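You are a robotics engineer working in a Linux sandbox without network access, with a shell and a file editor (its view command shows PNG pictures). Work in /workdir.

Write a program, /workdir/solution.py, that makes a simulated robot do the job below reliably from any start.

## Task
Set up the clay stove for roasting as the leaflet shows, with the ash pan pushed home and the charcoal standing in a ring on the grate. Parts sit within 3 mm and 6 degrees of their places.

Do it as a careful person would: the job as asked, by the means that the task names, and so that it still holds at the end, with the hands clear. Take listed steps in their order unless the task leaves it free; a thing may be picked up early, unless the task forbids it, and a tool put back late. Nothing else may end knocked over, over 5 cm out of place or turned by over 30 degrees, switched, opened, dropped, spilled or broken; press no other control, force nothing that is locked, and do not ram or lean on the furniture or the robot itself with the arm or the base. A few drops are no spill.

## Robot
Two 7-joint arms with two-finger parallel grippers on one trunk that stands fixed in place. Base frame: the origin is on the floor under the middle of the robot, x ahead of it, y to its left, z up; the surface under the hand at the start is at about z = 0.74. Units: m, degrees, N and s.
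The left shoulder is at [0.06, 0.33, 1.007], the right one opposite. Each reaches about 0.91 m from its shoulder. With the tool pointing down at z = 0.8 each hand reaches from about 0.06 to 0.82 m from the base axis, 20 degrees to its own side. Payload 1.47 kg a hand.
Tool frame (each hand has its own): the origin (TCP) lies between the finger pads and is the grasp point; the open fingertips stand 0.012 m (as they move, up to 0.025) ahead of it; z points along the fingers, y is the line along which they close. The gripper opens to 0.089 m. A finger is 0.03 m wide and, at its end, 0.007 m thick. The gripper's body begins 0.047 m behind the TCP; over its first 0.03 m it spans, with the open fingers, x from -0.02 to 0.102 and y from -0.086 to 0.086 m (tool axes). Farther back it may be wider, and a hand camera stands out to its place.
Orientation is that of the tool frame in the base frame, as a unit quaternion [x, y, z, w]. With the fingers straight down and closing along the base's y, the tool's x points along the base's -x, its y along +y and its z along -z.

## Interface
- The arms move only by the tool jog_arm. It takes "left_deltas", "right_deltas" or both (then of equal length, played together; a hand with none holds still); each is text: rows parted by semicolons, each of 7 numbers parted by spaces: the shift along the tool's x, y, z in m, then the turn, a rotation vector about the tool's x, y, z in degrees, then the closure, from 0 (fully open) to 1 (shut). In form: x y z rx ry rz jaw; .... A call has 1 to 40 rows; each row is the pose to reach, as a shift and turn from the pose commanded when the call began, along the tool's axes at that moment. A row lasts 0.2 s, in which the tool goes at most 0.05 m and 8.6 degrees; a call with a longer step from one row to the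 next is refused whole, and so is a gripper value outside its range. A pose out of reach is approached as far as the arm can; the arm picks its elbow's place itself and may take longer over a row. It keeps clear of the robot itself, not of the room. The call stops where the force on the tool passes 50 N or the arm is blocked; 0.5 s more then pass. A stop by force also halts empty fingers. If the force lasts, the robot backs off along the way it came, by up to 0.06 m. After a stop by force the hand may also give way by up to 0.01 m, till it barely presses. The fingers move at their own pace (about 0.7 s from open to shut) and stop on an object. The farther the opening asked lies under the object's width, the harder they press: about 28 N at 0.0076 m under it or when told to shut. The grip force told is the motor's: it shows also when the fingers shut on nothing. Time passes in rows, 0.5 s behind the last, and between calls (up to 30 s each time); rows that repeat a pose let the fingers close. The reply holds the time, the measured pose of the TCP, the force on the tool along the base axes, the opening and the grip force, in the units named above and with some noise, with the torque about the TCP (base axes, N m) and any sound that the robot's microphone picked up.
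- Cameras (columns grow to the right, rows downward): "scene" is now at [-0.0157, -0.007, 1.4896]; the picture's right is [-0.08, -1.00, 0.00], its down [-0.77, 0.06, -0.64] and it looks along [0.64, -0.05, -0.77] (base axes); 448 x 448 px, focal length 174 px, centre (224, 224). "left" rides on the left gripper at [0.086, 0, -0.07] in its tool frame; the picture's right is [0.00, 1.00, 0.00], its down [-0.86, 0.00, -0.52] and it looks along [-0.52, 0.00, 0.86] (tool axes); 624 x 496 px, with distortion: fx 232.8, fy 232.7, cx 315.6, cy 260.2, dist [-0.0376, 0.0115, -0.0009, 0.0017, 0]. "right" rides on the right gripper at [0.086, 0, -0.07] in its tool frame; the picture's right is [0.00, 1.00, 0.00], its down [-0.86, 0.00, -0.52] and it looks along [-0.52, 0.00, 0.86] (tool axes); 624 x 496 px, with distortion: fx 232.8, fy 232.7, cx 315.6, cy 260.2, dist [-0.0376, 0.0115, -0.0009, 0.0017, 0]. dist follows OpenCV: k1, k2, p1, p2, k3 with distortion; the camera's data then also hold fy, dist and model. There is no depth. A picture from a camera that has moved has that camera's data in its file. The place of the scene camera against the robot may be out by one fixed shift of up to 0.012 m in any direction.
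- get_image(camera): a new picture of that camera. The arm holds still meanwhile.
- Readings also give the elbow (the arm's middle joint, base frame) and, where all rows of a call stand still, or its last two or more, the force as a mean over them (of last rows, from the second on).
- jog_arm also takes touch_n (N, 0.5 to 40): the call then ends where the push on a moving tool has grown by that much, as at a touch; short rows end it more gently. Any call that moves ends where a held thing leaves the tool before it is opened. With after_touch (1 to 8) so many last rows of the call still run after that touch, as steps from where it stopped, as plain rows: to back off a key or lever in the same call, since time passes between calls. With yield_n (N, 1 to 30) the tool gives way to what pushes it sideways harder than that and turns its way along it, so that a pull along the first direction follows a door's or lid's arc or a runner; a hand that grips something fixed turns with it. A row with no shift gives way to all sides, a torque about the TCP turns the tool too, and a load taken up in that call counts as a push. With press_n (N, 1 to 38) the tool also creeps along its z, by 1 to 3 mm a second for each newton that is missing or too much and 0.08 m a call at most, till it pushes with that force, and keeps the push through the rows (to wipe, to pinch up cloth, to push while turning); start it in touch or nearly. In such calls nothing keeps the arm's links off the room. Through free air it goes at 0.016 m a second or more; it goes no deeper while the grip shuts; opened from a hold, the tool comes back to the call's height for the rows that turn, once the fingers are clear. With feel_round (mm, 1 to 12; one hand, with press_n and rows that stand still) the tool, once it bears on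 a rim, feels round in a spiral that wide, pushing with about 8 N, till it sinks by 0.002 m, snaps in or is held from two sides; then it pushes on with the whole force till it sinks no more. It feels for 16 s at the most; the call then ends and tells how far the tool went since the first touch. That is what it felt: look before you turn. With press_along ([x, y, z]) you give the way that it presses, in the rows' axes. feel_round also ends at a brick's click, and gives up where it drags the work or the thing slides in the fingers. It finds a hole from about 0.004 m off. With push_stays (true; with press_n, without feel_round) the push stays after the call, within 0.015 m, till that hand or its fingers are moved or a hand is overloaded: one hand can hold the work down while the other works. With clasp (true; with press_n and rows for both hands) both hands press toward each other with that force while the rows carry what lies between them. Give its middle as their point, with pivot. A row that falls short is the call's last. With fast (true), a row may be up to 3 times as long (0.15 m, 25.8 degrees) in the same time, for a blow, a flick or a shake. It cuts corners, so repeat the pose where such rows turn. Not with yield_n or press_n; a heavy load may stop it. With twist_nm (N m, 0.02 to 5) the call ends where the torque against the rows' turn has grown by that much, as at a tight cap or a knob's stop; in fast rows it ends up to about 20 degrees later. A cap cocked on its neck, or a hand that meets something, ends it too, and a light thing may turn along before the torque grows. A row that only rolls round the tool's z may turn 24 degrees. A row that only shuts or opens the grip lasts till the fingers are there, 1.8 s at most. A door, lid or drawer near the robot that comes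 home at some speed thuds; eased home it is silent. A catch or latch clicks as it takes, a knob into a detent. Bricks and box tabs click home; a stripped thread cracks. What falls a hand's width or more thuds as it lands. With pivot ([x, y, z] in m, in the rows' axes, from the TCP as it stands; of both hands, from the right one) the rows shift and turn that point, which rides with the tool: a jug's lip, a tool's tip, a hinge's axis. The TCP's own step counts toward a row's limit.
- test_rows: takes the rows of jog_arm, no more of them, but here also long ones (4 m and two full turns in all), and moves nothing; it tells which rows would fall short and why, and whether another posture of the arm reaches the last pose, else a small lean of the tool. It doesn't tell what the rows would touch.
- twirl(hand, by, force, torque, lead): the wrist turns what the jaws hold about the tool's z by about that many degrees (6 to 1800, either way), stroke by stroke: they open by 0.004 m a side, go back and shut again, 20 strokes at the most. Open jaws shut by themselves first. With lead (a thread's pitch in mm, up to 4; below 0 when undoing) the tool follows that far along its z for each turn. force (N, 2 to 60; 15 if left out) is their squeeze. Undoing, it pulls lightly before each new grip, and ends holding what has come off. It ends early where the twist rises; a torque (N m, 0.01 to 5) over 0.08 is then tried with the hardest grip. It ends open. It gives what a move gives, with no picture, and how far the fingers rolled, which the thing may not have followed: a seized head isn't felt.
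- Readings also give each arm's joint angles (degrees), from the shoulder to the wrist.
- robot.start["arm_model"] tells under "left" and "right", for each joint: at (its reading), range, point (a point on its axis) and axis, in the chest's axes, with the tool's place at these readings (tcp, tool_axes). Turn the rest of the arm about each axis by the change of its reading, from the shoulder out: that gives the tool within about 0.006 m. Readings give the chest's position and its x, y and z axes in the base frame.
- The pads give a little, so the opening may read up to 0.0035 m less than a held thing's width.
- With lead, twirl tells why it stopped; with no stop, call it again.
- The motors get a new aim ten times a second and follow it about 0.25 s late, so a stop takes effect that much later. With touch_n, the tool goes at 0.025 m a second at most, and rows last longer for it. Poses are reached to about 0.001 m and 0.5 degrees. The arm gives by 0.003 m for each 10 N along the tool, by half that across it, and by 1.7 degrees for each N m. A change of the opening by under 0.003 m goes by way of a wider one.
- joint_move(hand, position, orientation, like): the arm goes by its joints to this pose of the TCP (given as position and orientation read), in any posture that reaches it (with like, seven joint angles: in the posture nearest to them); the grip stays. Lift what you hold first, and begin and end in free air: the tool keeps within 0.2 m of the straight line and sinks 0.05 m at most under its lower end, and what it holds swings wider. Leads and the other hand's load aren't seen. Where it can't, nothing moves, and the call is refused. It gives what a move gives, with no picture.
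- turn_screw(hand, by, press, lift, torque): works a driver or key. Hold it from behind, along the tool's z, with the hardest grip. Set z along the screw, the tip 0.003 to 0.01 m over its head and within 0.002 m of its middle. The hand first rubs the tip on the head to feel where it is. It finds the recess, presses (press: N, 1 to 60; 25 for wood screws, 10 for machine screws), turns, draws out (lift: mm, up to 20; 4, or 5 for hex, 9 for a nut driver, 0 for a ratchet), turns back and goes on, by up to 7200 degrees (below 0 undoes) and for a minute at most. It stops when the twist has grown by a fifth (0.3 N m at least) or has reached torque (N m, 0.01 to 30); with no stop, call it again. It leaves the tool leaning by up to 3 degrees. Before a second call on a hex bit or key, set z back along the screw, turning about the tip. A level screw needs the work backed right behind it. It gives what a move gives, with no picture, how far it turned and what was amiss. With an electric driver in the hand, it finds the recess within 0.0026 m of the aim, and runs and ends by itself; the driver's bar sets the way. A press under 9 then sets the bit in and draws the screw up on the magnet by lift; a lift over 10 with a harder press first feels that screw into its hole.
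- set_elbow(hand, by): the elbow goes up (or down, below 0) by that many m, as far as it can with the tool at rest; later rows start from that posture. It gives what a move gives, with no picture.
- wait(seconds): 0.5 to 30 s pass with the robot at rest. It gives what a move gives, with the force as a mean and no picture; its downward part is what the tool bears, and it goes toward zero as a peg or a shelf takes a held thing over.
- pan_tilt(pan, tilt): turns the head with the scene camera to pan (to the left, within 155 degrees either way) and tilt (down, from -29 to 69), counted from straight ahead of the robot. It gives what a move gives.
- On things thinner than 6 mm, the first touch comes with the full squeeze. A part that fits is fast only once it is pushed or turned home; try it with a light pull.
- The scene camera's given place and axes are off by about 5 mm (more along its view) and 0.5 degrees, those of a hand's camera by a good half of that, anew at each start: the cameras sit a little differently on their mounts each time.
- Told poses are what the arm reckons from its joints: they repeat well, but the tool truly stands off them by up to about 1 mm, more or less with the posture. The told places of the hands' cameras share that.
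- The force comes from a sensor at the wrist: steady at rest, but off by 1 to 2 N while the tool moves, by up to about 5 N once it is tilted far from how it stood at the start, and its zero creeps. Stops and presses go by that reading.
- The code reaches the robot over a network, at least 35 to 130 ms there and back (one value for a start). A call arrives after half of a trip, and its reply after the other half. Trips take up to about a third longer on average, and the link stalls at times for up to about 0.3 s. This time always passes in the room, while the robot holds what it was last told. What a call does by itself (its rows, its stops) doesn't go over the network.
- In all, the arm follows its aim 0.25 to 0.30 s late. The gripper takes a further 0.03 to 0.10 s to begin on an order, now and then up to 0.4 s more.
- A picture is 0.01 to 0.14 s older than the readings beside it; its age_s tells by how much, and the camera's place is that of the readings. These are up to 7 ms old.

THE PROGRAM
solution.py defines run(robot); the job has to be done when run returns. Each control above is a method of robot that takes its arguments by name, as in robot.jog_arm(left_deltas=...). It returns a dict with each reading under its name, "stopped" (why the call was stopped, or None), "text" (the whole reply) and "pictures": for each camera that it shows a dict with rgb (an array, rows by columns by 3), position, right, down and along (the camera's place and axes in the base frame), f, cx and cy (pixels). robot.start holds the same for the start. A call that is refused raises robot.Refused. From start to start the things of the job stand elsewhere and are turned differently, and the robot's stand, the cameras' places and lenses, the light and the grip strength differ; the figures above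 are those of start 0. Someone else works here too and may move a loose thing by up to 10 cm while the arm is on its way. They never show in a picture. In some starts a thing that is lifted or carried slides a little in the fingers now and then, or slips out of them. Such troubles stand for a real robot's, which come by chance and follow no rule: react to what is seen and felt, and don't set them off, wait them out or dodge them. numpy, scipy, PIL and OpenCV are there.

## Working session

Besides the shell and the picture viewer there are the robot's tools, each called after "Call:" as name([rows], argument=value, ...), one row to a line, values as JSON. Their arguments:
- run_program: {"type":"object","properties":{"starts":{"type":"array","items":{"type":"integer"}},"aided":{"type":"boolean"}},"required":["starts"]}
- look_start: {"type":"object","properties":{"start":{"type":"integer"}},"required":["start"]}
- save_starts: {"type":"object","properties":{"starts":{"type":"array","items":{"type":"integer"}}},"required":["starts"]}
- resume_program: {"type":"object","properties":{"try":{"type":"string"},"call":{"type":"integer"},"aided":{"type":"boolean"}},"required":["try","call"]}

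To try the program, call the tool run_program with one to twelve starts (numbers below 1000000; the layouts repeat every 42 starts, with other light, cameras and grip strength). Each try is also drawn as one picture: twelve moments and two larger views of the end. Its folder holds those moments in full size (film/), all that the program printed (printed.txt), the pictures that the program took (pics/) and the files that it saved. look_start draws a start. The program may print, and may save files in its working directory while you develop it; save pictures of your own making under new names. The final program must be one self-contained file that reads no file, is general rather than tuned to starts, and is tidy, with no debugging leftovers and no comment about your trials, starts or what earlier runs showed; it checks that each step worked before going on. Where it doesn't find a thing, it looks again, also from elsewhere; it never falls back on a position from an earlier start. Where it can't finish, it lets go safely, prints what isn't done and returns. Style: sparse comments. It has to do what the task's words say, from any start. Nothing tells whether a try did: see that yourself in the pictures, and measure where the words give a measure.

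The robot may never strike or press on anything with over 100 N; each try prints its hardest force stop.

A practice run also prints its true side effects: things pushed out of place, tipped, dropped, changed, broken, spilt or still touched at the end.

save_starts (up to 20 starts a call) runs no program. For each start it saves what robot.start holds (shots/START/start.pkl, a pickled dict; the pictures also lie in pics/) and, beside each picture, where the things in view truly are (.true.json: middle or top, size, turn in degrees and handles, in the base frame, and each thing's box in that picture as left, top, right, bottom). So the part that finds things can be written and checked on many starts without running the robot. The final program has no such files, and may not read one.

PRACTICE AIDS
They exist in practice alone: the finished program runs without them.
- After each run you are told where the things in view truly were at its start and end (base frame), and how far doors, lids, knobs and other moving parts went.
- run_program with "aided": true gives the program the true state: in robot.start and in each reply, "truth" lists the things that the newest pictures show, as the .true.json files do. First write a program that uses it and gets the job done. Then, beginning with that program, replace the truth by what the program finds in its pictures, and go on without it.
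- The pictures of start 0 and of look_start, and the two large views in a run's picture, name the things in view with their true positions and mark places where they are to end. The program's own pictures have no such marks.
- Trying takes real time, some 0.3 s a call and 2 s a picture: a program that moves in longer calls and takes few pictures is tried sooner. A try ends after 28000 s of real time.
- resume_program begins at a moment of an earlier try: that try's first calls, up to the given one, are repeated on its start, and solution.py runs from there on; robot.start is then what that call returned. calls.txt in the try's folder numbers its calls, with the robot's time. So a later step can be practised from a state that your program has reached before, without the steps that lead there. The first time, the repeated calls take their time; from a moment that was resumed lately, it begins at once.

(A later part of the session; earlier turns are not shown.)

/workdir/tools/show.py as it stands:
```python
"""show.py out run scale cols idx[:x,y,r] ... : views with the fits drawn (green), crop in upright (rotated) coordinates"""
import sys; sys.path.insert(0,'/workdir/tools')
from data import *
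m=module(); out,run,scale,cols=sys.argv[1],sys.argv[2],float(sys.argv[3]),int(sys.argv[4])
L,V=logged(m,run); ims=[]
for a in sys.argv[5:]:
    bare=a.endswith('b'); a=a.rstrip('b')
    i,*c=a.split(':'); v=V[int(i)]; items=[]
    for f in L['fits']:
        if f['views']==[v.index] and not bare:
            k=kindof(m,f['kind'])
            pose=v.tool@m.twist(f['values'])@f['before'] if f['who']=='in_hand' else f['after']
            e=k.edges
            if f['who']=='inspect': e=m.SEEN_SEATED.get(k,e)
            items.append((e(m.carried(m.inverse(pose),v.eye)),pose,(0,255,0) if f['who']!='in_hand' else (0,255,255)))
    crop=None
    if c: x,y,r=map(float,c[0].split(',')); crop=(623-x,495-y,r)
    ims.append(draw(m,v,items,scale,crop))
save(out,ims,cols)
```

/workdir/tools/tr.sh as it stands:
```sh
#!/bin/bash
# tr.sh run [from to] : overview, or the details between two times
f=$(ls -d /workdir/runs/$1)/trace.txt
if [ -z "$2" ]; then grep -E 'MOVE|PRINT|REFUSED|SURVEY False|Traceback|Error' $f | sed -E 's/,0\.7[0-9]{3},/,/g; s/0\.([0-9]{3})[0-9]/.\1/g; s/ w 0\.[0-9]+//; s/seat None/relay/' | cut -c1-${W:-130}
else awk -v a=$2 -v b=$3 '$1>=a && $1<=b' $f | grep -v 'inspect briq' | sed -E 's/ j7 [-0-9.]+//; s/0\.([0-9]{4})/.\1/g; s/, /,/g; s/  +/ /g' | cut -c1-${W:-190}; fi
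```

Call:
run_program(starts=[60,7,17,19,20,21,22,23,25,27,28,29], aided=true)

```text
start 60: the program ran to its end; ended at 817 s after 393 calls; force stops 0; side effects: none; picture: runs/021_start60/film.png
truly, at the start (base frame, m): clay stove middle [0.574, -0.081, 0.821], turned 84.0 degrees; ash pan middle [0.619, 0.184, 0.758], turned -98.0 degrees; clay grate middle [0.733, 0.325, 0.762], turned -177.0 degrees; charcoal briquette middle [0.678, 0.457, 0.767], turned -78.0 degrees; charcoal briquette middle [0.408, 0.004, 0.767], turned -142.0 degrees; charcoal briquette middle [0.811, 0.002, 0.767], turned 64.0 degrees; charcoal briquette middle [0.494, 0.068, 0.767], turned 94.0 degrees; charcoal briquette middle [0.361, 0.135, 0.767], turned 111.0 degrees; charcoal briquette middle [0.721, -0.026, 0.767], turned 160.0 degrees; pot rest middle [0.334, -0.272, 0.752], turned -14.0 degrees; pot rest middle [0.372, -0.09, 0.752], turned -60.0 degrees; pot rest middle [0.454, -0.231, 0.752], turned 9.0 degrees; round grill middle [0.62, -0.391, 0.759], turned 115.0 degrees; charcoal tray middle [0.638, 0.266, 0.747], turned -88.0 degrees; grill tray middle [0.615, -0.409, 0.747], turned -90.0 degrees
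truly, at the end (base frame, m): clay stove middle [0.599, -0.163, 0.821], turned 161.0 degrees; ash pan middle [0.615, -0.116, 0.767], turned 161.0 degrees; charcoal briquette middle [0.568, -0.191, 0.854], turned -19.0 degrees; charcoal briquette middle [0.63, -0.136, 0.854], turned -140.0 degrees; charcoal briquette middle [0.591, -0.123, 0.854], turned -139.0 degrees; charcoal briquette middle [0.607, -0.204, 0.854], turned -80.0 degrees; charcoal briquette middle [0.638, -0.177, 0.854], turned 160.0 degrees; pot rest middle [0.686, -0.147, 0.902], turned -91.0 degrees; pot rest middle [0.542, -0.097, 0.902], turned 58.0 degrees; pot rest middle [0.57, -0.246, 0.902], turned -172.0 degrees; round grill middle [0.6, -0.165, 0.928], turned -20.0 degrees
Looking again, as the ash pan is not where it was.
Looking again, as a thing slipped out of the right hand.
Looking again, as a thing slipped out of the right hand.
The stove is set up.

start 7: the program ran to its end; ended at 900 s after 440 calls; force stops 0; side effects: none; picture: runs/021_start7/film.png
truly, at the start (base frame, m): clay stove middle [0.629, 0.021, 0.821], turned 1.0 degrees; ash pan middle [0.735, 0.227, 0.758], turned -83.0 degrees; clay grate middle [0.738, 0.356, 0.762], turned -83.0 degrees; charcoal briquette middle [0.629, 0.357, 0.772], turned 25.0 degrees; charcoal briquette middle [0.456, -0.007, 0.767], turned 148.0 degrees; charcoal briquette middle [0.556, 0.51, 0.767], turned -150.0 degrees; charcoal briquette middle [0.359, 0.165, 0.767], turned -147.0 degrees; charcoal briquette middle [0.337, 0.264, 0.767], turned 179.0 degrees; charcoal briquette middle [0.398, 0.089, 0.767], turned -86.0 degrees; pot rest middle [0.388, -0.07, 0.752], turned 148.0 degrees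; pot rest middle [0.741, -0.139, 0.752], turned -174.0 degrees; pot rest middle [0.533, -0.159, 0.752], turned 81.0 degrees; round grill middle [0.655, -0.317, 0.759], turned -90.0 degrees; grill tray middle [0.622, -0.325, 0.747], turned -90.0 degrees; charcoal tray middle [0.656, 0.301, 0.747], turned -83.0 degrees
truly, at the end (base frame, m): clay stove middle [0.563, 0.008, 0.821], turned 17.0 degrees; ash pan middle [0.577, -0.039, 0.767], turned 17.0 degrees; clay grate middle [0.564, 0.007, 0.832], turned -46.0 degrees; charcoal briquette middle [0.553, -0.032, 0.854], turned 17.0 degrees; charcoal briquette middle [0.523, -0.003, 0.854], turned -104.0 degrees; charcoal briquette middle [0.573, 0.047, 0.854], turned -103.0 degrees; charcoal briquette middle [0.602, 0.02, 0.854], turned -163.0 degrees; charcoal briquette middle [0.533, 0.036, 0.854], turned -43.0 degrees; charcoal briquette middle [0.592, -0.021, 0.854], turned -163.0 degrees; pot rest middle [0.537, 0.092, 0.902], turned -112.0 degrees; pot rest middle [0.648, -0.012, 0.902], turned -111.0 degrees; pot rest middle [0.502, -0.055, 0.902], turned 81.0 degrees; round grill middle [0.563, 0.009, 0.928], turned 16.0 degrees
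Looking again, as a thing slipped out of the left hand.
Looking again, as a thing slipped out of the left hand.
Looking again, as a thing slipped out of the left hand.
Looking again, as the fingers missed the pot rest.
The stove is set up.

start 17: the program ran to its end; ended at 1940 s after 963 calls; force stops 0; side effects: none; picture: runs/021_start17/film.png
truly, at the start (base frame, m): clay stove middle [0.473, -0.085, 0.821], turned 84.0 degrees; ash pan middle [0.741, 0.192, 0.758], turned -90.0 degrees; clay grate middle [0.74, 0.326, 0.762], turned -27.0 degrees; charcoal briquette middle [0.629, 0.109, 0.767], turned 130.0 degrees; charcoal briquette middle [0.482, 0.361, 0.767], turned -91.0 degrees; charcoal briquette middle [0.83, 0.06, 0.767], turned -54.0 degrees; charcoal briquette middle [0.684, 0.501, 0.767], turned -73.0 degrees; charcoal briquette middle [0.369, 0.143, 0.767], turned 75.0 degrees; charcoal briquette middle [0.465, 0.087, 0.767], turned 168.0 degrees; pot rest middle [0.431, -0.401, 0.752], turned 150.0 degrees; pot rest middle [0.596, -0.566, 0.752], turned 33.0 degrees; pot rest middle [0.442, -0.27, 0.752], turned 163.0 degrees; round grill middle [0.702, -0.372, 0.759], turned 110.0 degrees; grill tray middle [0.672, -0.375, 0.747], turned -90.0 degrees
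truly, at the end (base frame, m): clay stove middle [0.483, -0.097, 0.821], turned 43.0 degrees; ash pan middle [0.712, -0.019, 0.753], turned -121.0 degrees; clay grate middle [0.74, 0.326, 0.762], turned -27.0 degrees; charcoal briquette middle [0.629, 0.109, 0.767], turned 130.0 degrees; charcoal briquette middle [0.482, 0.361, 0.767], turned -91.0 degrees; charcoal briquette middle [0.83, 0.06, 0.767], turned -54.0 degrees; charcoal briquette middle [0.684, 0.501, 0.767], turned -73.0 degrees; charcoal briquette middle [0.369, 0.143, 0.767], turned 75.0 degrees; charcoal briquette middle [0.465, 0.087, 0.767], turned 168.0 degrees; pot rest middle [0.431, -0.401, 0.752], turned 150.0 degrees; pot rest middle [0.596, -0.566, 0.752], turned 33.0 degrees; pot rest middle [0.442, -0.27, 0.752], turned 163.0 degrees; round grill middle [0.702, -0.372, 0.759], turned 110.0 degrees
Looking again, as the ash pan did not go in.
Looking again, as the ash pan did not go in.
Looking again, as the ash pan did not go in.
Looking again, as the ash pan did not go in.
Looking again, as the ash pan did not go in.
Looking again, as the ash pan did not go in.
Looking again, as the ash pan did not go in.
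Looking again, as the ash pan did not go in.
Looking again, as the ash pan did not go in.
Looking again, as the ash pan did not go in.
Looking again, as the ash pan did not go in.
Not in place: 1 ash pan, 1 grate, 6 briquette, 3 pot rest, 1 grill

start 19: the program ran to its end; ended at 677 s after 323 calls; force stops 0; side effects: none; picture: runs/021_start19/film.png
truly, at the start (base frame, m): clay stove middle [0.666, -0.052, 0.821], turned 12.0 degrees; ash pan middle [0.75, 0.186, 0.758], turned 76.0 degrees; clay grate middle [0.774, 0.327, 0.762], turned -89.0 degrees; charcoal briquette middle [0.615, 0.105, 0.767], turned 36.0 degrees; charcoal briquette middle [0.608, 0.364, 0.772], turned 114.0 degrees; charcoal briquette middle [0.451, 0.378, 0.767], turned -110.0 degrees; charcoal briquette middle [0.495, -0.007, 0.767], turned 94.0 degrees; charcoal briquette middle [0.596, 0.499, 0.767], turned 86.0 degrees; charcoal briquette middle [0.553, 0.247, 0.772], turned 173.0 degrees; pot rest middle [0.426, -0.099, 0.752], turned -132.0 degrees; pot rest middle [0.42, -0.278, 0.752], turned 3.0 degrees; pot rest middle [0.578, -0.431, 0.757], turned 115.0 degrees; round grill middle [0.717, -0.375, 0.759], turned -90.0 degrees
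truly, at the end (base frame, m): clay stove middle [0.54, -0.032, 0.821], turned 9.0 degrees; ash pan middle [0.549, -0.08, 0.767], turned 9.0 degrees; clay grate middle [0.539, -0.032, 0.832], turned 129.0 degrees; charcoal briquette middle [0.525, -0.07, 0.854], turned 9.0 degrees; charcoal briquette middle [0.554, 0.007, 0.854], turned -171.0 degrees; charcoal briquette middle [0.499, -0.038, 0.854], turned -111.0 degrees; charcoal briquette middle [0.513, 0.001, 0.854], turned -171.0 degrees; charcoal briquette middle [0.567, -0.064, 0.854], turned 9.0 degrees; charcoal briquette middle [0.58, -0.026, 0.854], turned -51.0 degrees; pot rest middle [0.526, 0.055, 0.902], turned 14.0 degrees; pot rest middle [0.472, -0.088, 0.902], turned 160.0 degrees; pot rest middle [0.622, -0.062, 0.902], turned -57.0 degrees; round grill middle [0.541, -0.031, 0.928], turned 9.0 degrees
The stove is set up.

start 20: the program ran to its end; ended at 834 s after 400 calls; force stops 0; side effects: none; picture: runs/021_start20/film.png
truly, at the start (base frame, m): clay stove middle [0.699, 0.098, 0.821], turned 77.0 degrees; ash pan middle [0.691, 0.292, 0.758], turned -90.0 degrees; clay grate middle [0.69, 0.422, 0.762], turned 175.0 degrees; charcoal briquette middle [0.504, 0.192, 0.767], turned 138.0 degrees; charcoal briquette middle [0.413, 0.037, 0.767], turned -78.0 degrees; charcoal briquette middle [0.435, 0.199, 0.767], turned 18.0 degrees; charcoal briquette middle [0.401, 0.285, 0.767], turned -137.0 degrees; charcoal briquette middle [0.309, 0.344, 0.767], turned -108.0 degrees; charcoal briquette middle [0.624, 0.54, 0.767], turned 42.0 degrees; pot rest middle [0.348, -0.22, 0.752], turned 39.0 degrees; pot rest middle [0.704, -0.114, 0.752], turned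 -79.0 degrees; pot rest middle [0.539, -0.469, 0.752], turned 52.0 degrees; round grill middle [0.667, -0.275, 0.759], turned -90.0 degrees; charcoal tray middle [0.622, 0.375, 0.747], turned -90.0 degrees
truly, at the end (base frame, m): clay stove middle [0.624, 0.076, 0.821], turned 22.0 degrees; ash pan middle [0.643, 0.03, 0.767], turned 22.0 degrees; clay grate middle [0.624, 0.076, 0.832], turned 143.0 degrees; charcoal briquette middle [0.592, 0.101, 0.854], turned -38.0 degrees; charcoal briquette middle [0.618, 0.036, 0.854], turned -38.0 degrees; charcoal briquette middle [0.663, 0.091, 0.854], turned 141.0 degrees; charcoal briquette middle [0.63, 0.117, 0.854], turned -38.0 degrees; charcoal briquette middle [0.586, 0.062, 0.854], turned -98.0 degrees; charcoal briquette middle [0.657, 0.051, 0.854], turned -38.0 degrees; pot rest middle [0.592, 0.157, 0.902], turned -176.0 degrees; pot rest middle [0.571, 0.008, 0.902], turned 85.0 degrees; round grill middle [0.625, 0.076, 0.928], turned 22.0 degrees
Looking again, as a thing slipped out of the left hand.
The stove is set up.

start 21: the program ran to its end; ended at 640 s after 310 calls; force stops 0; side effects: none; picture: runs/021_start21/film.png
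truly, at the start (base frame, m): clay stove middle [0.624, 0.009, 0.821], turned -91.0 degrees; ash pan middle [0.691, 0.242, 0.758], turned -90.0 degrees; clay grate middle [0.71, 0.37, 0.762], turned -90.0 degrees; charcoal briquette middle [0.579, 0.538, 0.767], turned 86.0 degrees; charcoal briquette middle [0.813, 0.096, 0.767], turned 14.0 degrees; charcoal briquette middle [0.693, 0.49, 0.767], turned -122.0 degrees; charcoal briquette middle [0.547, 0.31, 0.772], turned -179.0 degrees; charcoal briquette middle [0.506, 0.536, 0.767], turned -178.0 degrees; charcoal briquette middle [0.467, 0.103, 0.767], turned -129.0 degrees; pot rest middle [0.624, -0.144, 0.752], turned -17.0 degrees; pot rest middle [0.531, -0.135, 0.752], turned -118.0 degrees; pot rest middle [0.464, -0.492, 0.752], turned 23.0 degrees; round grill middle [0.645, -0.308, 0.759], turned -90.0 degrees; charcoal tray middle [0.622, 0.325, 0.747], turned -90.0 degrees; grill tray middle [0.6, -0.309, 0.747], turned -90.0 degrees
truly, at the end (base frame, m): clay stove middle [0.547, 0.029, 0.821], turned -159.0 degrees; ash pan middle [0.529, 0.075, 0.767], turned -158.0 degrees; clay grate middle [0.547, 0.029, 0.832], turned -38.0 degrees; charcoal briquette middle [0.515, 0.054, 0.854], turned -158.0 degrees; charcoal briquette middle [0.585, 0.044, 0.854], turned 21.0 degrees; charcoal briquette middle [0.553, 0.069, 0.854], turned -99.0 degrees; charcoal briquette middle [0.541, -0.012, 0.854], turned -159.0 degrees; charcoal briquette middle [0.578, 0.003, 0.854], turned 141.0 degrees; charcoal briquette middle [0.509, 0.014, 0.854], turned 82.0 degrees; pot rest middle [0.579, -0.053, 0.902], turned 147.0 degrees; pot rest middle [0.459, 0.042, 0.902], turned -33.0 degrees; pot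 rest middle [0.601, 0.098, 0.902], turned -174.0 degrees; round grill middle [0.548, 0.03, 0.928], turned 22.0 degrees
The stove is set up.

start 22: the program ran to its end; ended at 627 s after 302 calls; force stops 0; side effects: none; picture: runs/021_start22/film.png
truly, at the start (base frame, m): clay stove middle [0.693, 0.119, 0.821], turned 165.0 degrees; ash pan middle [0.741, 0.342, 0.758], turned -90.0 degrees; clay grate middle [0.633, 0.481, 0.762], turned -116.0 degrees; charcoal briquette middle [0.526, 0.146, 0.767], turned -180.0 degrees; charcoal briquette middle [0.451, 0.557, 0.767], turned 160.0 degrees; charcoal briquette middle [0.419, 0.284, 0.767], turned -147.0 degrees; charcoal briquette middle [0.419, 0.35, 0.767], turned 14.0 degrees; charcoal briquette middle [0.462, 0.139, 0.767], turned 34.0 degrees; charcoal briquette middle [0.409, 0.414, 0.767], turned 2.0 degrees; pot rest middle [0.446, -0.179, 0.752], turned 178.0 degrees; pot rest middle [0.436, -0.056, 0.752], turned -133.0 degrees; pot rest middle [0.39, -0.218, 0.752], turned 173.0 degrees; round grill middle [0.717, -0.225, 0.759], turned -90.0 degrees; grill tray middle [0.672, -0.225, 0.747], turned -90.0 degrees
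truly, at the end (base frame, m): clay stove middle [0.618, 0.109, 0.821], turned 177.0 degrees; ash pan middle [0.619, 0.158, 0.767], turned 177.0 degrees; clay grate middle [0.619, 0.109, 0.832], turned 57.0 degrees; charcoal briquette middle [0.639, 0.144, 0.854], turned -123.0 degrees; charcoal briquette middle [0.658, 0.107, 0.854], turned 117.0 degrees; charcoal briquette middle [0.598, 0.145, 0.854], turned -63.0 degrees; charcoal briquette middle [0.636, 0.073, 0.854], turned 57.0 degrees; charcoal briquette middle [0.595, 0.075, 0.854], turned -3.0 degrees; charcoal briquette middle [0.576, 0.112, 0.854], turned 177.0 degrees; pot rest middle [0.613, 0.022, 0.902], turned -126.0 degrees; pot rest middle [0.544, 0.156, 0.902], turned 104.0 degrees; pot rest middle [0.695, 0.15, 0.902], turned -112.0 degrees; round grill middle [0.617, 0.109, 0.928], turned 178.0 degrees
Looking again, as the briquette is not where it was.
The stove is set up.

start 23: the program ran to its end; ended at 680 s after 320 calls; force stops 0; side effects: none; picture: runs/021_start23/film.png
truly, at the start (base frame, m): clay stove middle [0.619, 0.1, 0.821], turned -93.0 degrees; ash pan middle [0.691, 0.342, 0.758], turned -90.0 degrees; clay grate middle [0.679, 0.48, 0.762], turned 17.0 degrees; charcoal briquette middle [0.537, 0.259, 0.767], turned 9.0 degrees; charcoal briquette middle [0.605, 0.615, 0.767], turned -9.0 degrees; charcoal briquette middle [0.527, 0.417, 0.772], turned 106.0 degrees; charcoal briquette middle [0.613, 0.245, 0.767], turned -99.0 degrees; charcoal briquette middle [0.367, 0.164, 0.767], turned -63.0 degrees; charcoal briquette middle [0.391, 0.463, 0.767], turned -147.0 degrees; pot rest middle [0.682, -0.06, 0.752], turned -5.0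 degrees; pot rest middle [0.477, -0.02, 0.752], turned -173.0 degrees; pot rest middle [0.379, -0.159, 0.752], turned -151.0 degrees; round grill middle [0.667, -0.225, 0.759], turned -90.0 degrees; grill tray middle [0.622, -0.225, 0.747], turned -90.0 degrees
truly, at the end (base frame, m): clay stove middle [0.619, 0.1, 0.821], turned -93.0 degrees; ash pan middle [0.569, 0.102, 0.767], turned -93.0 degrees; clay grate middle [0.619, 0.1, 0.832], turned 147.0 degrees; charcoal briquette middle [0.617, 0.058, 0.854], turned -33.0 degrees; charcoal briquette middle [0.653, 0.077, 0.854], turned 87.0 degrees; charcoal briquette middle [0.621, 0.141, 0.854], turned -153.0 degrees; charcoal briquette middle [0.584, 0.122, 0.854], turned 87.0 degrees; charcoal briquette middle [0.655, 0.118, 0.854], turned 27.0 degrees; charcoal briquette middle [0.582, 0.081, 0.854], turned -153.0 degrees; pot rest middle [0.571, 0.027, 0.902], turned 22.0 degrees; pot rest middle [0.58, 0.179, 0.902], turned -110.0 degrees; pot rest middle [0.706, 0.096, 0.902], turned -26.0 degrees; round grill middle [0.619, 0.099, 0.928], turned 87.0 degrees; red napkin middle [0.483, -0.708, 0.757], its own corners [[0.414, -0.629, 0.741], [0.411, -0.782, 0.741], [0.55, -0.757, 0.741], [0.531, -0.619, 0.743]], 28% lying open
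Looking again, as the fingers met something over the ash pan.
The stove is set up.

start 25: the program ran to its end; ended at 518 s after 261 calls; force stops 0; side effects: none; picture: runs/021_start25/film.png
truly, at the start (base frame, m): clay stove middle [0.56, 0.042, 0.821], turned -95.0 degrees; ash pan middle [0.419, 0.367, 0.753], turned -178.0 degrees; clay grate middle [0.716, 0.437, 0.762], turned 133.0 degrees; charcoal briquette middle [0.331, 0.413, 0.767], turned 38.0 degrees; charcoal briquette middle [0.471, 0.573, 0.767], turned 5.0 degrees; charcoal briquette middle [0.562, 0.432, 0.772], turned -75.0 degrees; charcoal briquette middle [0.624, 0.625, 0.767], turned 85.0 degrees; charcoal briquette middle [0.435, 0.194, 0.767], turned 99.0 degrees; pot rest middle [0.476, -0.413, 0.752], turned -132.0 degrees; pot rest middle [0.765, -0.147, 0.757], turned 138.0 degrees; pot rest middle [0.341, -0.197, 0.752], turned -155.0 degrees; round grill middle [0.626, -0.203, 0.759], turned -88.0 degrees; grill tray middle [0.622, -0.225, 0.747], turned -90.0 degrees
truly, at the end (base frame, m): clay stove middle [0.525, 0.053, 0.821], turned -172.0 degrees; ash pan middle [0.518, 0.102, 0.767], turned -171.0 degrees; clay grate middle [0.526, 0.054, 0.832], turned -171.0 degrees; charcoal briquette middle [0.54, 0.092, 0.854], turned 68.0 degrees; charcoal briquette middle [0.485, 0.048, 0.854], turned -53.0 degrees; charcoal briquette middle [0.51, 0.015, 0.854], turned -172.0 degrees; charcoal briquette middle [0.499, 0.086, 0.854], turned 8.0 degrees; charcoal briquette middle [0.55, 0.021, 0.854], turned 8.0 degrees; charcoal briquette middle [0.566, 0.06, 0.854], turned 69.0 degrees; pot rest middle [0.594, 0.108, 0.902], turned 38.0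 degrees; pot rest middle [0.444, 0.085, 0.902], turned -97.0 degrees; pot rest middle [0.538, -0.033, 0.902], turned -167.0 degrees; round grill middle [0.526, 0.054, 0.928], turned 8.0 degrees; red napkin middle [0.483, -0.708, 0.757], its own corners [[0.414, -0.629, 0.741], [0.411, -0.782, 0.741], [0.55, -0.757, 0.741], [0.531, -0.619, 0.743]], 28% lying open
The stove is set up.

start 27: the program ran to its end; ended at 662 s after 324 calls; force stops 0; side effects: none; picture: runs/021_start27/film.png
truly, at the start (base frame, m): clay stove middle [0.615, 0.038, 0.821], turned -92.0 degrees; ash pan middle [0.696, 0.222, 0.758], turned -90.0 degrees; clay grate middle [0.715, 0.35, 0.762], turned -90.0 degrees; charcoal briquette middle [0.366, 0.357, 0.767], turned 175.0 degrees; charcoal briquette middle [0.51, 0.245, 0.772], turned -45.0 degrees; charcoal briquette middle [0.808, -0.011, 0.767], turned 38.0 degrees; charcoal briquette middle [0.654, 0.538, 0.767], turned -127.0 degrees; charcoal briquette middle [0.403, 0.206, 0.767], turned 63.0 degrees; charcoal briquette middle [0.44, 0.538, 0.767], turned 157.0 degrees; pot rest middle [0.336, -0.234, 0.752], turned -63.0 degrees; pot rest middle [0.629, -0.157, 0.752], turned 167.0 degrees; pot rest middle [0.434, -0.046, 0.752], turned 96.0 degrees; round grill middle [0.555, -0.361, 0.759], turned 96.0 degrees; charcoal tray middle [0.627, 0.305, 0.747], turned -90.0 degrees
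truly, at the end (base frame, m): clay stove middle [0.555, -0.001, 0.821], turned -19.0 degrees; ash pan middle [0.539, -0.048, 0.767], turned -19.0 degrees; clay grate middle [0.556, -0.001, 0.832], turned -19.0 degrees; charcoal briquette middle [0.517, 0.011, 0.854], turned -19.0 degrees; charcoal briquette middle [0.548, 0.039, 0.854], turned 101.0 degrees; charcoal briquette middle [0.594, -0.015, 0.854], turned 41.0 degrees; charcoal briquette middle [0.586, 0.025, 0.854], turned -79.0 degrees; charcoal briquette middle [0.525, -0.028, 0.854], turned 41.0 degrees; charcoal briquette middle [0.563, -0.042, 0.854], turned -139.0 degrees; pot rest middle [0.583, 0.082, 0.902], turned -120.0 degrees; pot rest middle [0.613, -0.067, 0.902], turned 34.0 degrees; pot rest middle [0.469, -0.017, 0.902], turned -128.0 degrees; round grill middle [0.556, -0.001, 0.928], turned 161.0 degrees
The stove is set up.

start 28: the program ran to its end; ended at 539 s after 265 calls; force stops 0; side effects: none; picture: runs/021_start28/film.png
truly, at the start (base frame, m): clay stove middle [0.634, 0.076, 0.821], turned -92.0 degrees; ash pan middle [0.723, 0.322, 0.758], turned -92.0 degrees; clay grate middle [0.747, 0.449, 0.762], turned -92.0 degrees; charcoal briquette middle [0.399, 0.312, 0.767], turned -151.0 degrees; charcoal briquette middle [0.418, 0.225, 0.767], turned 101.0 degrees; charcoal briquette middle [0.597, 0.212, 0.767], turned -98.0 degrees; charcoal briquette middle [0.639, 0.422, 0.772], turned 154.0 degrees; charcoal briquette middle [0.552, 0.334, 0.772], turned -54.0 degrees; charcoal briquette middle [0.441, 0.167, 0.767], turned 122.0 degrees; pot rest middle [0.621, -0.107, 0.752], turned -85.0 degrees; pot rest middle [0.335, -0.235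, 0.752], turned 149.0 degrees; pot rest middle [0.439, -0.104, 0.752], turned 143.0 degrees; round grill middle [0.667, -0.275, 0.759], turned -90.0 degrees; grill tray middle [0.622, -0.275, 0.747], turned -90.0 degrees
truly, at the end (base frame, m): clay stove middle [0.598, 0.068, 0.821], turned -78.0 degrees; ash pan middle [0.55, 0.057, 0.767], turned -77.0 degrees; clay grate middle [0.599, 0.067, 0.832], turned -138.0 degrees; charcoal briquette middle [0.606, 0.028, 0.854], turned -17.0 degrees; charcoal briquette middle [0.638, 0.055, 0.854], turned 162.0 degrees; charcoal briquette middle [0.59, 0.107, 0.854], turned 103.0 degrees; charcoal briquette middle [0.628, 0.096, 0.854], turned 163.0 degrees; charcoal briquette middle [0.559, 0.079, 0.854], turned 102.0 degrees; charcoal briquette middle [0.567, 0.039, 0.854], turned -78.0 degrees; pot rest middle [0.571, -0.016, 0.902], turned -6.0 degrees; pot rest middle [0.684, 0.087, 0.902], turned -49.0 degrees; pot rest middle [0.539, 0.132, 0.902], turned -55.0 degrees; round grill middle [0.599, 0.067, 0.928], turned -78.0 degrees
The stove is set up.

start 29: the program ran to its end; ended at 557 s after 267 calls; force stops 0; side effects: none; picture: runs/021_start29/film.png
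truly, at the start (base frame, m): clay stove middle [0.625, 0.094, 0.821], turned 171.0 degrees; ash pan middle [0.695, 0.284, 0.758], turned -91.0 degrees; clay grate middle [0.716, 0.412, 0.762], turned -91.0 degrees; charcoal briquette middle [0.541, 0.393, 0.772], turned 87.0 degrees; charcoal briquette middle [0.431, 0.08, 0.767], turned 60.0 degrees; charcoal briquette middle [0.844, 0.151, 0.767], turned 176.0 degrees; charcoal briquette middle [0.497, 0.596, 0.767], turned -35.0 degrees; charcoal briquette middle [0.362, 0.244, 0.767], turned 1.0 degrees; charcoal briquette middle [0.435, -0.021, 0.767], turned -130.0 degrees; pot rest middle [0.412, -0.135, 0.752], turned -134.0 degrees; pot rest middle [0.719, -0.118, 0.752], turned -101.0 degrees; pot rest middle [0.342, -0.327, 0.752], turned -64.0 degrees; round grill middle [0.603, -0.283, 0.759], turned 173.0 degrees; charcoal tray middle [0.627, 0.368, 0.747], turned -91.0 degrees
truly, at the end (base frame, m): clay stove middle [0.625, 0.094, 0.821], turned 171.0 degrees; ash pan middle [0.633, 0.143, 0.767], turned 171.0 degrees; clay grate middle [0.625, 0.094, 0.832], turned -8.0 degrees; charcoal briquette middle [0.599, 0.061, 0.854], turned 111.0 degrees; charcoal briquette middle [0.583, 0.101, 0.854], turned 172.0 degrees; charcoal briquette middle [0.64, 0.056, 0.854], turned 111.0 degrees; charcoal briquette middle [0.665, 0.088, 0.854], turned -69.0 degrees; charcoal briquette middle [0.609, 0.132, 0.854], turned 112.0 degrees; charcoal briquette middle [0.651, 0.126, 0.854], turned -69.0 degrees; pot rest middle [0.556, 0.149, 0.902], turned -4.0 degrees; pot rest middle [0.612, 0.008, 0.902], turned -104.0 degrees; pot rest middle [0.707, 0.126, 0.902], turned 47.0 degrees; round grill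 middle [0.625, 0.094, 0.928], turned 171.0 degrees
The stove is set up.
```

```bash
cd /workdir; bash tools/tr.sh 021_start17 | head -14; grep -n "did not go in" runs/021_start17/trace.txt | head -2
```

```text
  26.6 MOVE stove  left (.472,-.084,83.9) -> (.472,-.084,33.9) relay pitch 0 cost 0.0 2.6s
  67.2 MOVE ash pan  right (.740,.193,-89.5) -> (.517,-.133,42.6) seat 0 pitch 28 cost 3.9 1.7s
  97.7    REFUSED joint_move it found no way there; nothing moved
 153.3    REFUSED joint_move it found no way there; nothing moved
 180.5 PRINT Looking again, as the ash pan did not go in.
 210.5 MOVE ash pan  right (.741,.193,-89.6) -> (.517,-.133,42.9) seat 0 pitch 28 cost 4.7 1.8s
 243.9    REFUSED joint_move it found no way there; nothing moved
 300.2    REFUSED joint_move it found no way there; nothing moved
 327.1 PRINT Looking again, as the ash pan did not go in.
 384.2 MOVE ash pan  right (.742,.194,-89.6) -> (.516,-.133,42.9) seat 0 pitch 28 cost 6.2 1.7s
 418.4    REFUSED joint_move it found no way there; nothing moved
 474.0    REFUSED joint_move it found no way there; nothing moved
 500.2 PRINT Looking again, as the ash pan did not go in.
 556.9 MOVE ash pan  right (.744,.194,-89.7) -> (.516,-.133,43.0) seat 0 pitch 28 cost 8.3 1.9s
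98: 180.5 PRINT Looking again, as the ash pan did not go in.
173: 327.1 PRINT Looking again, as the ash pan did not go in.
```

```bash
cd /workdir; W=170 bash tools/tr.sh 021_start17 27 154
```

```text
 46.3 #20 travel r [.2797,-.4945,1.08] w .0888 F [0.1,0.0,0.3] M [-0.01,0.02,-0.01] 
 47.5 #21 grip l [0.28,0.494,1.0804] w .0399 F [-0.1,0.0,-0.3] M [0.0,-0.02,0.01] 
 50.5 #22 travel l [.4819,.0042,1.0253] w .0399 F [0.1,0.0,-0.3] M [0.0,0.0,0.02] 
 52.7 #23 slide l [.4815,.0024,.9447] w .0399 F [0.1,0.2,-0.3] M [-0.05,0.01,0.0] 
 52.7 view 11 l take
 52.7 fit see_stove stove (.4726,-.0851,.7400,83.8) 0.83 d [-0.3,-0.5,0.0] -0.1
 55.5 #25 probe l [.4816,.0023,.8955] w .0399 F [0.0,0.2,-0.2] M [-0.03,0.0,0.0] 
 56.6 #26 grip l [.4819,.0011,.8956] w .0252 F [0.2,-2.5,-0.4] M [-0.31,0.0,0.16] 
 60.8 #27 drag l [.5485,-.0413,.8969] w .0279 F [0.9,-0.8,3.5] M [-0.27,0.62,0.9] 
 62.3 #28 grip l [.5483,-.0413,.8968] w .0403 F [0.1,0.3,-0.4] M [-0.05,0.02,0.0] 
 64.1 #29 slide l [.5481,-.0403,1.025] w .0403 F [0.3,0.1,-0.8] M [0.0,0.04,0.0] 
 65.3 #30 grip l [.5483,-.0402,1.0254] w .0888 F [0.3,0.3,-0.2] M [-0.05,0.05,0.0] 
 67.2 #31 travel l [0.448,-.0425,1.0254] w .0888 F [0.4,0.1,-0.3] M [-0.01,0.09,-0.01] 
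 67.2 view 12 l drag
 67.2 MOVE ash pan right (.7403,.1934,.7450,-89.5) -> (.5178,-.1336,.7540,42.6) seat 0 pitch 28 w 0.018 cost 3.9 1.7s
 71.5 #33 travel l [.2799,0.494,1.0805] w .0888 F [0.4,0.1,-0.5] M [-0.02,0.05,0.0] 
 74.8 #34 travel r [.4847,-.0497,1.025] w .0888 F [0.1,0.0,0.0] M [0.0,0.02,0.0] 
 74.8 view 13 r carry
 74.8 fit see_stove stove (.4835,-.0973,.7400,42.8) 1.00 d [-0.7,1.0,0.0] 0.2
 77.1 #36 grip r [.4847,-.0496,1.0251] w .0336 F [0.3,-0.1,0.0] M [0.02,0.04,-0.02] 
 83.0 #37 travel r [.6202,.1611,1.0253] w .0336 F [0.2,-0.3,-0.1] M [0.04,0.02,0.03] 
 84.2 #38 slide r [.6337,.1726,.9763] w .0336 F [0.2,0.0,0.0] M [0.01,0.03,0.01] 
 90.9 #39 probe r [.6564,0.193,.8298] w .0336 F [0.3,-0.3,0.0] M [0.04,0.04,0.03] 
 90.9 view 14 r take
 90.9 fit take ash pan (.7405,.1925,.7450,-90.0) 0.95 d [0.9,0.3,0.0] -0.5
 93.7 #41 probe r [.6566,.1923,.7794] w .0336 F [0.2,-0.3,0.0] M [0.04,0.04,0.03] 
 94.7 #42 grip r [.6566,.1922,0.779] w .0181 F [0.1,-0.2,0.0] M [0.03,0.03,0.05] 
 97.7 #43 slide r [.6206,.1607,1.0251] w .0181 F [-0.3,-0.2,-1.5] M [0.02,0.03,0.01] 
 97.7 REFUSED joint_move it found no way there; nothing moved
 105.6 #45 slide r [.6207,-.3045,1.0254] w .0181 F [0.4,0.3,-0.8] M [-0.09,-0.03,0.03] 
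 107.6 #46 travel r [.6207,-.3054,1.025] w .0181 F [0.4,-0.1,-0.8] M [-0.06,-0.02,0.03] 
 116.0 #47 probe r [.6744,-.3037,.8412] w .0181 F [0.2,0.2,-0.6] M [-0.11,-0.05,0.01] 
 116.0 view 15 r push_in
 116.0 fit in_hand [-0.8,0.0,2.8] [0.0,-0.1,-0.0] [0.6,0.72,0.49,0.34,0.32,0.27,0.12]
 118.7 #49 probe r [0.676,-.3047,.7937] w .0181 F [0.2,-0.2,-0.8] M [-0.04,-0.03,0.01] 
 121.0 #50 probe r [.6593,-.2872,.7937] w .0181 F [1.1,-0.4,-1.0] M [-0.1,-0.03,-0.02] TOUCH
 121.8 #51 slide r [.6646,-.2924,.7934] w .0181 F [0.4,-0.1,-1.1] M [-0.05,0.0,0.02] 
 123.5 #52 probe r [0.66,-.2878,0.798] w .0181 F [0.2,-0.1,-0.8] M [-0.06,-0.05,0.0] TOUCH
 124.3 #53 slide r [0.665,-.2933,.7978] w .0181 F [-0.1,0.1,-0.9] M [-0.08,-0.04,0.01] 
 125.9 #54 probe r [.6604,-0.288,0.802] w .0181 F [0.8,-0.8,-0.4] M [-0.05,-0.03,0.01] TOUCH
 126.8 #55 slide r [.6656,-.2936,.8016] w .0181 F [0.4,0.2,-0.9] M [-0.1,-0.02,0.02] 
 128.6 #56 probe r [.6608,-.2855,.7937] w .0181 F [0.8,0.0,-0.8] M [-0.08,0.01,0.03] TOUCH
 129.5 #57 slide r [.6662,-.2911,.7934] w .0181 F [0.2,-0.2,-0.5] M [-0.07,-0.05,0.01] 
 131.1 #58 probe r [.6577,-.2892,.7938] w .0181 F [1.1,-0.8,-1.1] M [-0.08,-0.06,-0.03] TOUCH
 131.9 #59 slide r [.6628,-.2946,.7934] w .0181 F [0.3,0.0,-0.8] M [-0.07,-0.03,0.01] 
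 133.5 #60 probe r [.6597,-.2865,0.791] w .0181 F [0.6,-0.3,-0.5] M [-0.08,-0.03,0.02] TOUCH
 134.4 #61 slide r [.6643,-.2929,.7907] w .0181 F [0.0,0.3,-1.1] M [-0.09,-0.05,0.03] 
 136.3 #62 probe r [.6605,-.2885,.8063] w .0181 F [0.3,0.0,-0.8] M [-0.08,-0.03,0.01] TOUCH
 137.2 #63 slide r [.6657,-.2944,.8057] w .0181 F [0.3,0.3,-0.5] M [-0.14,-0.04,0.03] 
 138.8 #64 probe r [.6607,-.2892,.8103] w .0181 F [0.8,-0.3,-0.7] M [-0.13,-0.08,-0.01] TOUCH
 139.6 #65 slide r [.6658,-.2949,.8093] w .0181 F [0.2,-0.1,-0.3] M [-0.09,-0.07,0.0] 
 141.7 #66 probe r [0.663,-.2837,.7945] w .0181 F [0.9,-0.3,-0.6] M [-0.08,0.0,0.04] TOUCH
 142.5 #67 slide r [.6676,-.2899,0.794] w .0181 F [0.3,-0.3,-0.9] M [-0.03,-0.02,0.01] 
 144.3 #68 probe r [.6558,-.2906,.7946] w .0181 F [0.8,-0.7,-0.7] M [-0.06,-0.07,-0.04] TOUCH
 145.1 #69 slide r [.6613,-.2965,.7939] w .0181 F [0.3,-0.2,-0.8] M [-0.05,-0.03,0.01] 
 146.9 #70 probe r [.6618,-.2856,.7979] w .0181 F [0.5,-0.4,-0.6] M [-0.07,-0.04,0.01] TOUCH
 147.7 #71 slide r [.6669,-.2914,.7977] w .0181 F [0.1,0.0,-0.7] M [-0.08,-0.08,0.02] 
 149.3 #72 probe r [.6584,-0.289,.7983] w .0181 F [0.7,0.1,-1.0] M [-0.08,0.03,0.04] TOUCH
 150.2 #73 slide r [.6634,-.2954,.7972] w .0181 F [0.2,0.0,-0.7] M [-0.09,-0.06,0.0] 
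 151.0 #74 slide r [.6738,-.3059,0.798] w .0181 F [0.2,-0.2,-0.2] M [-0.07,-0.07,0.01] 
 153.3 #75 slide r [.6193,-.3081,1.0255] w .0181 F [0.3,-0.3,-0.5] M [-0.04,-0.04,0.01] 
 153.3 REFUSED joint_move it found no way there; nothing moved
```

```bash
cd /workdir; python tools/show.py d17.png 021_start17 1.3 2 15 15b 13 10
```

```text
(no output)
```

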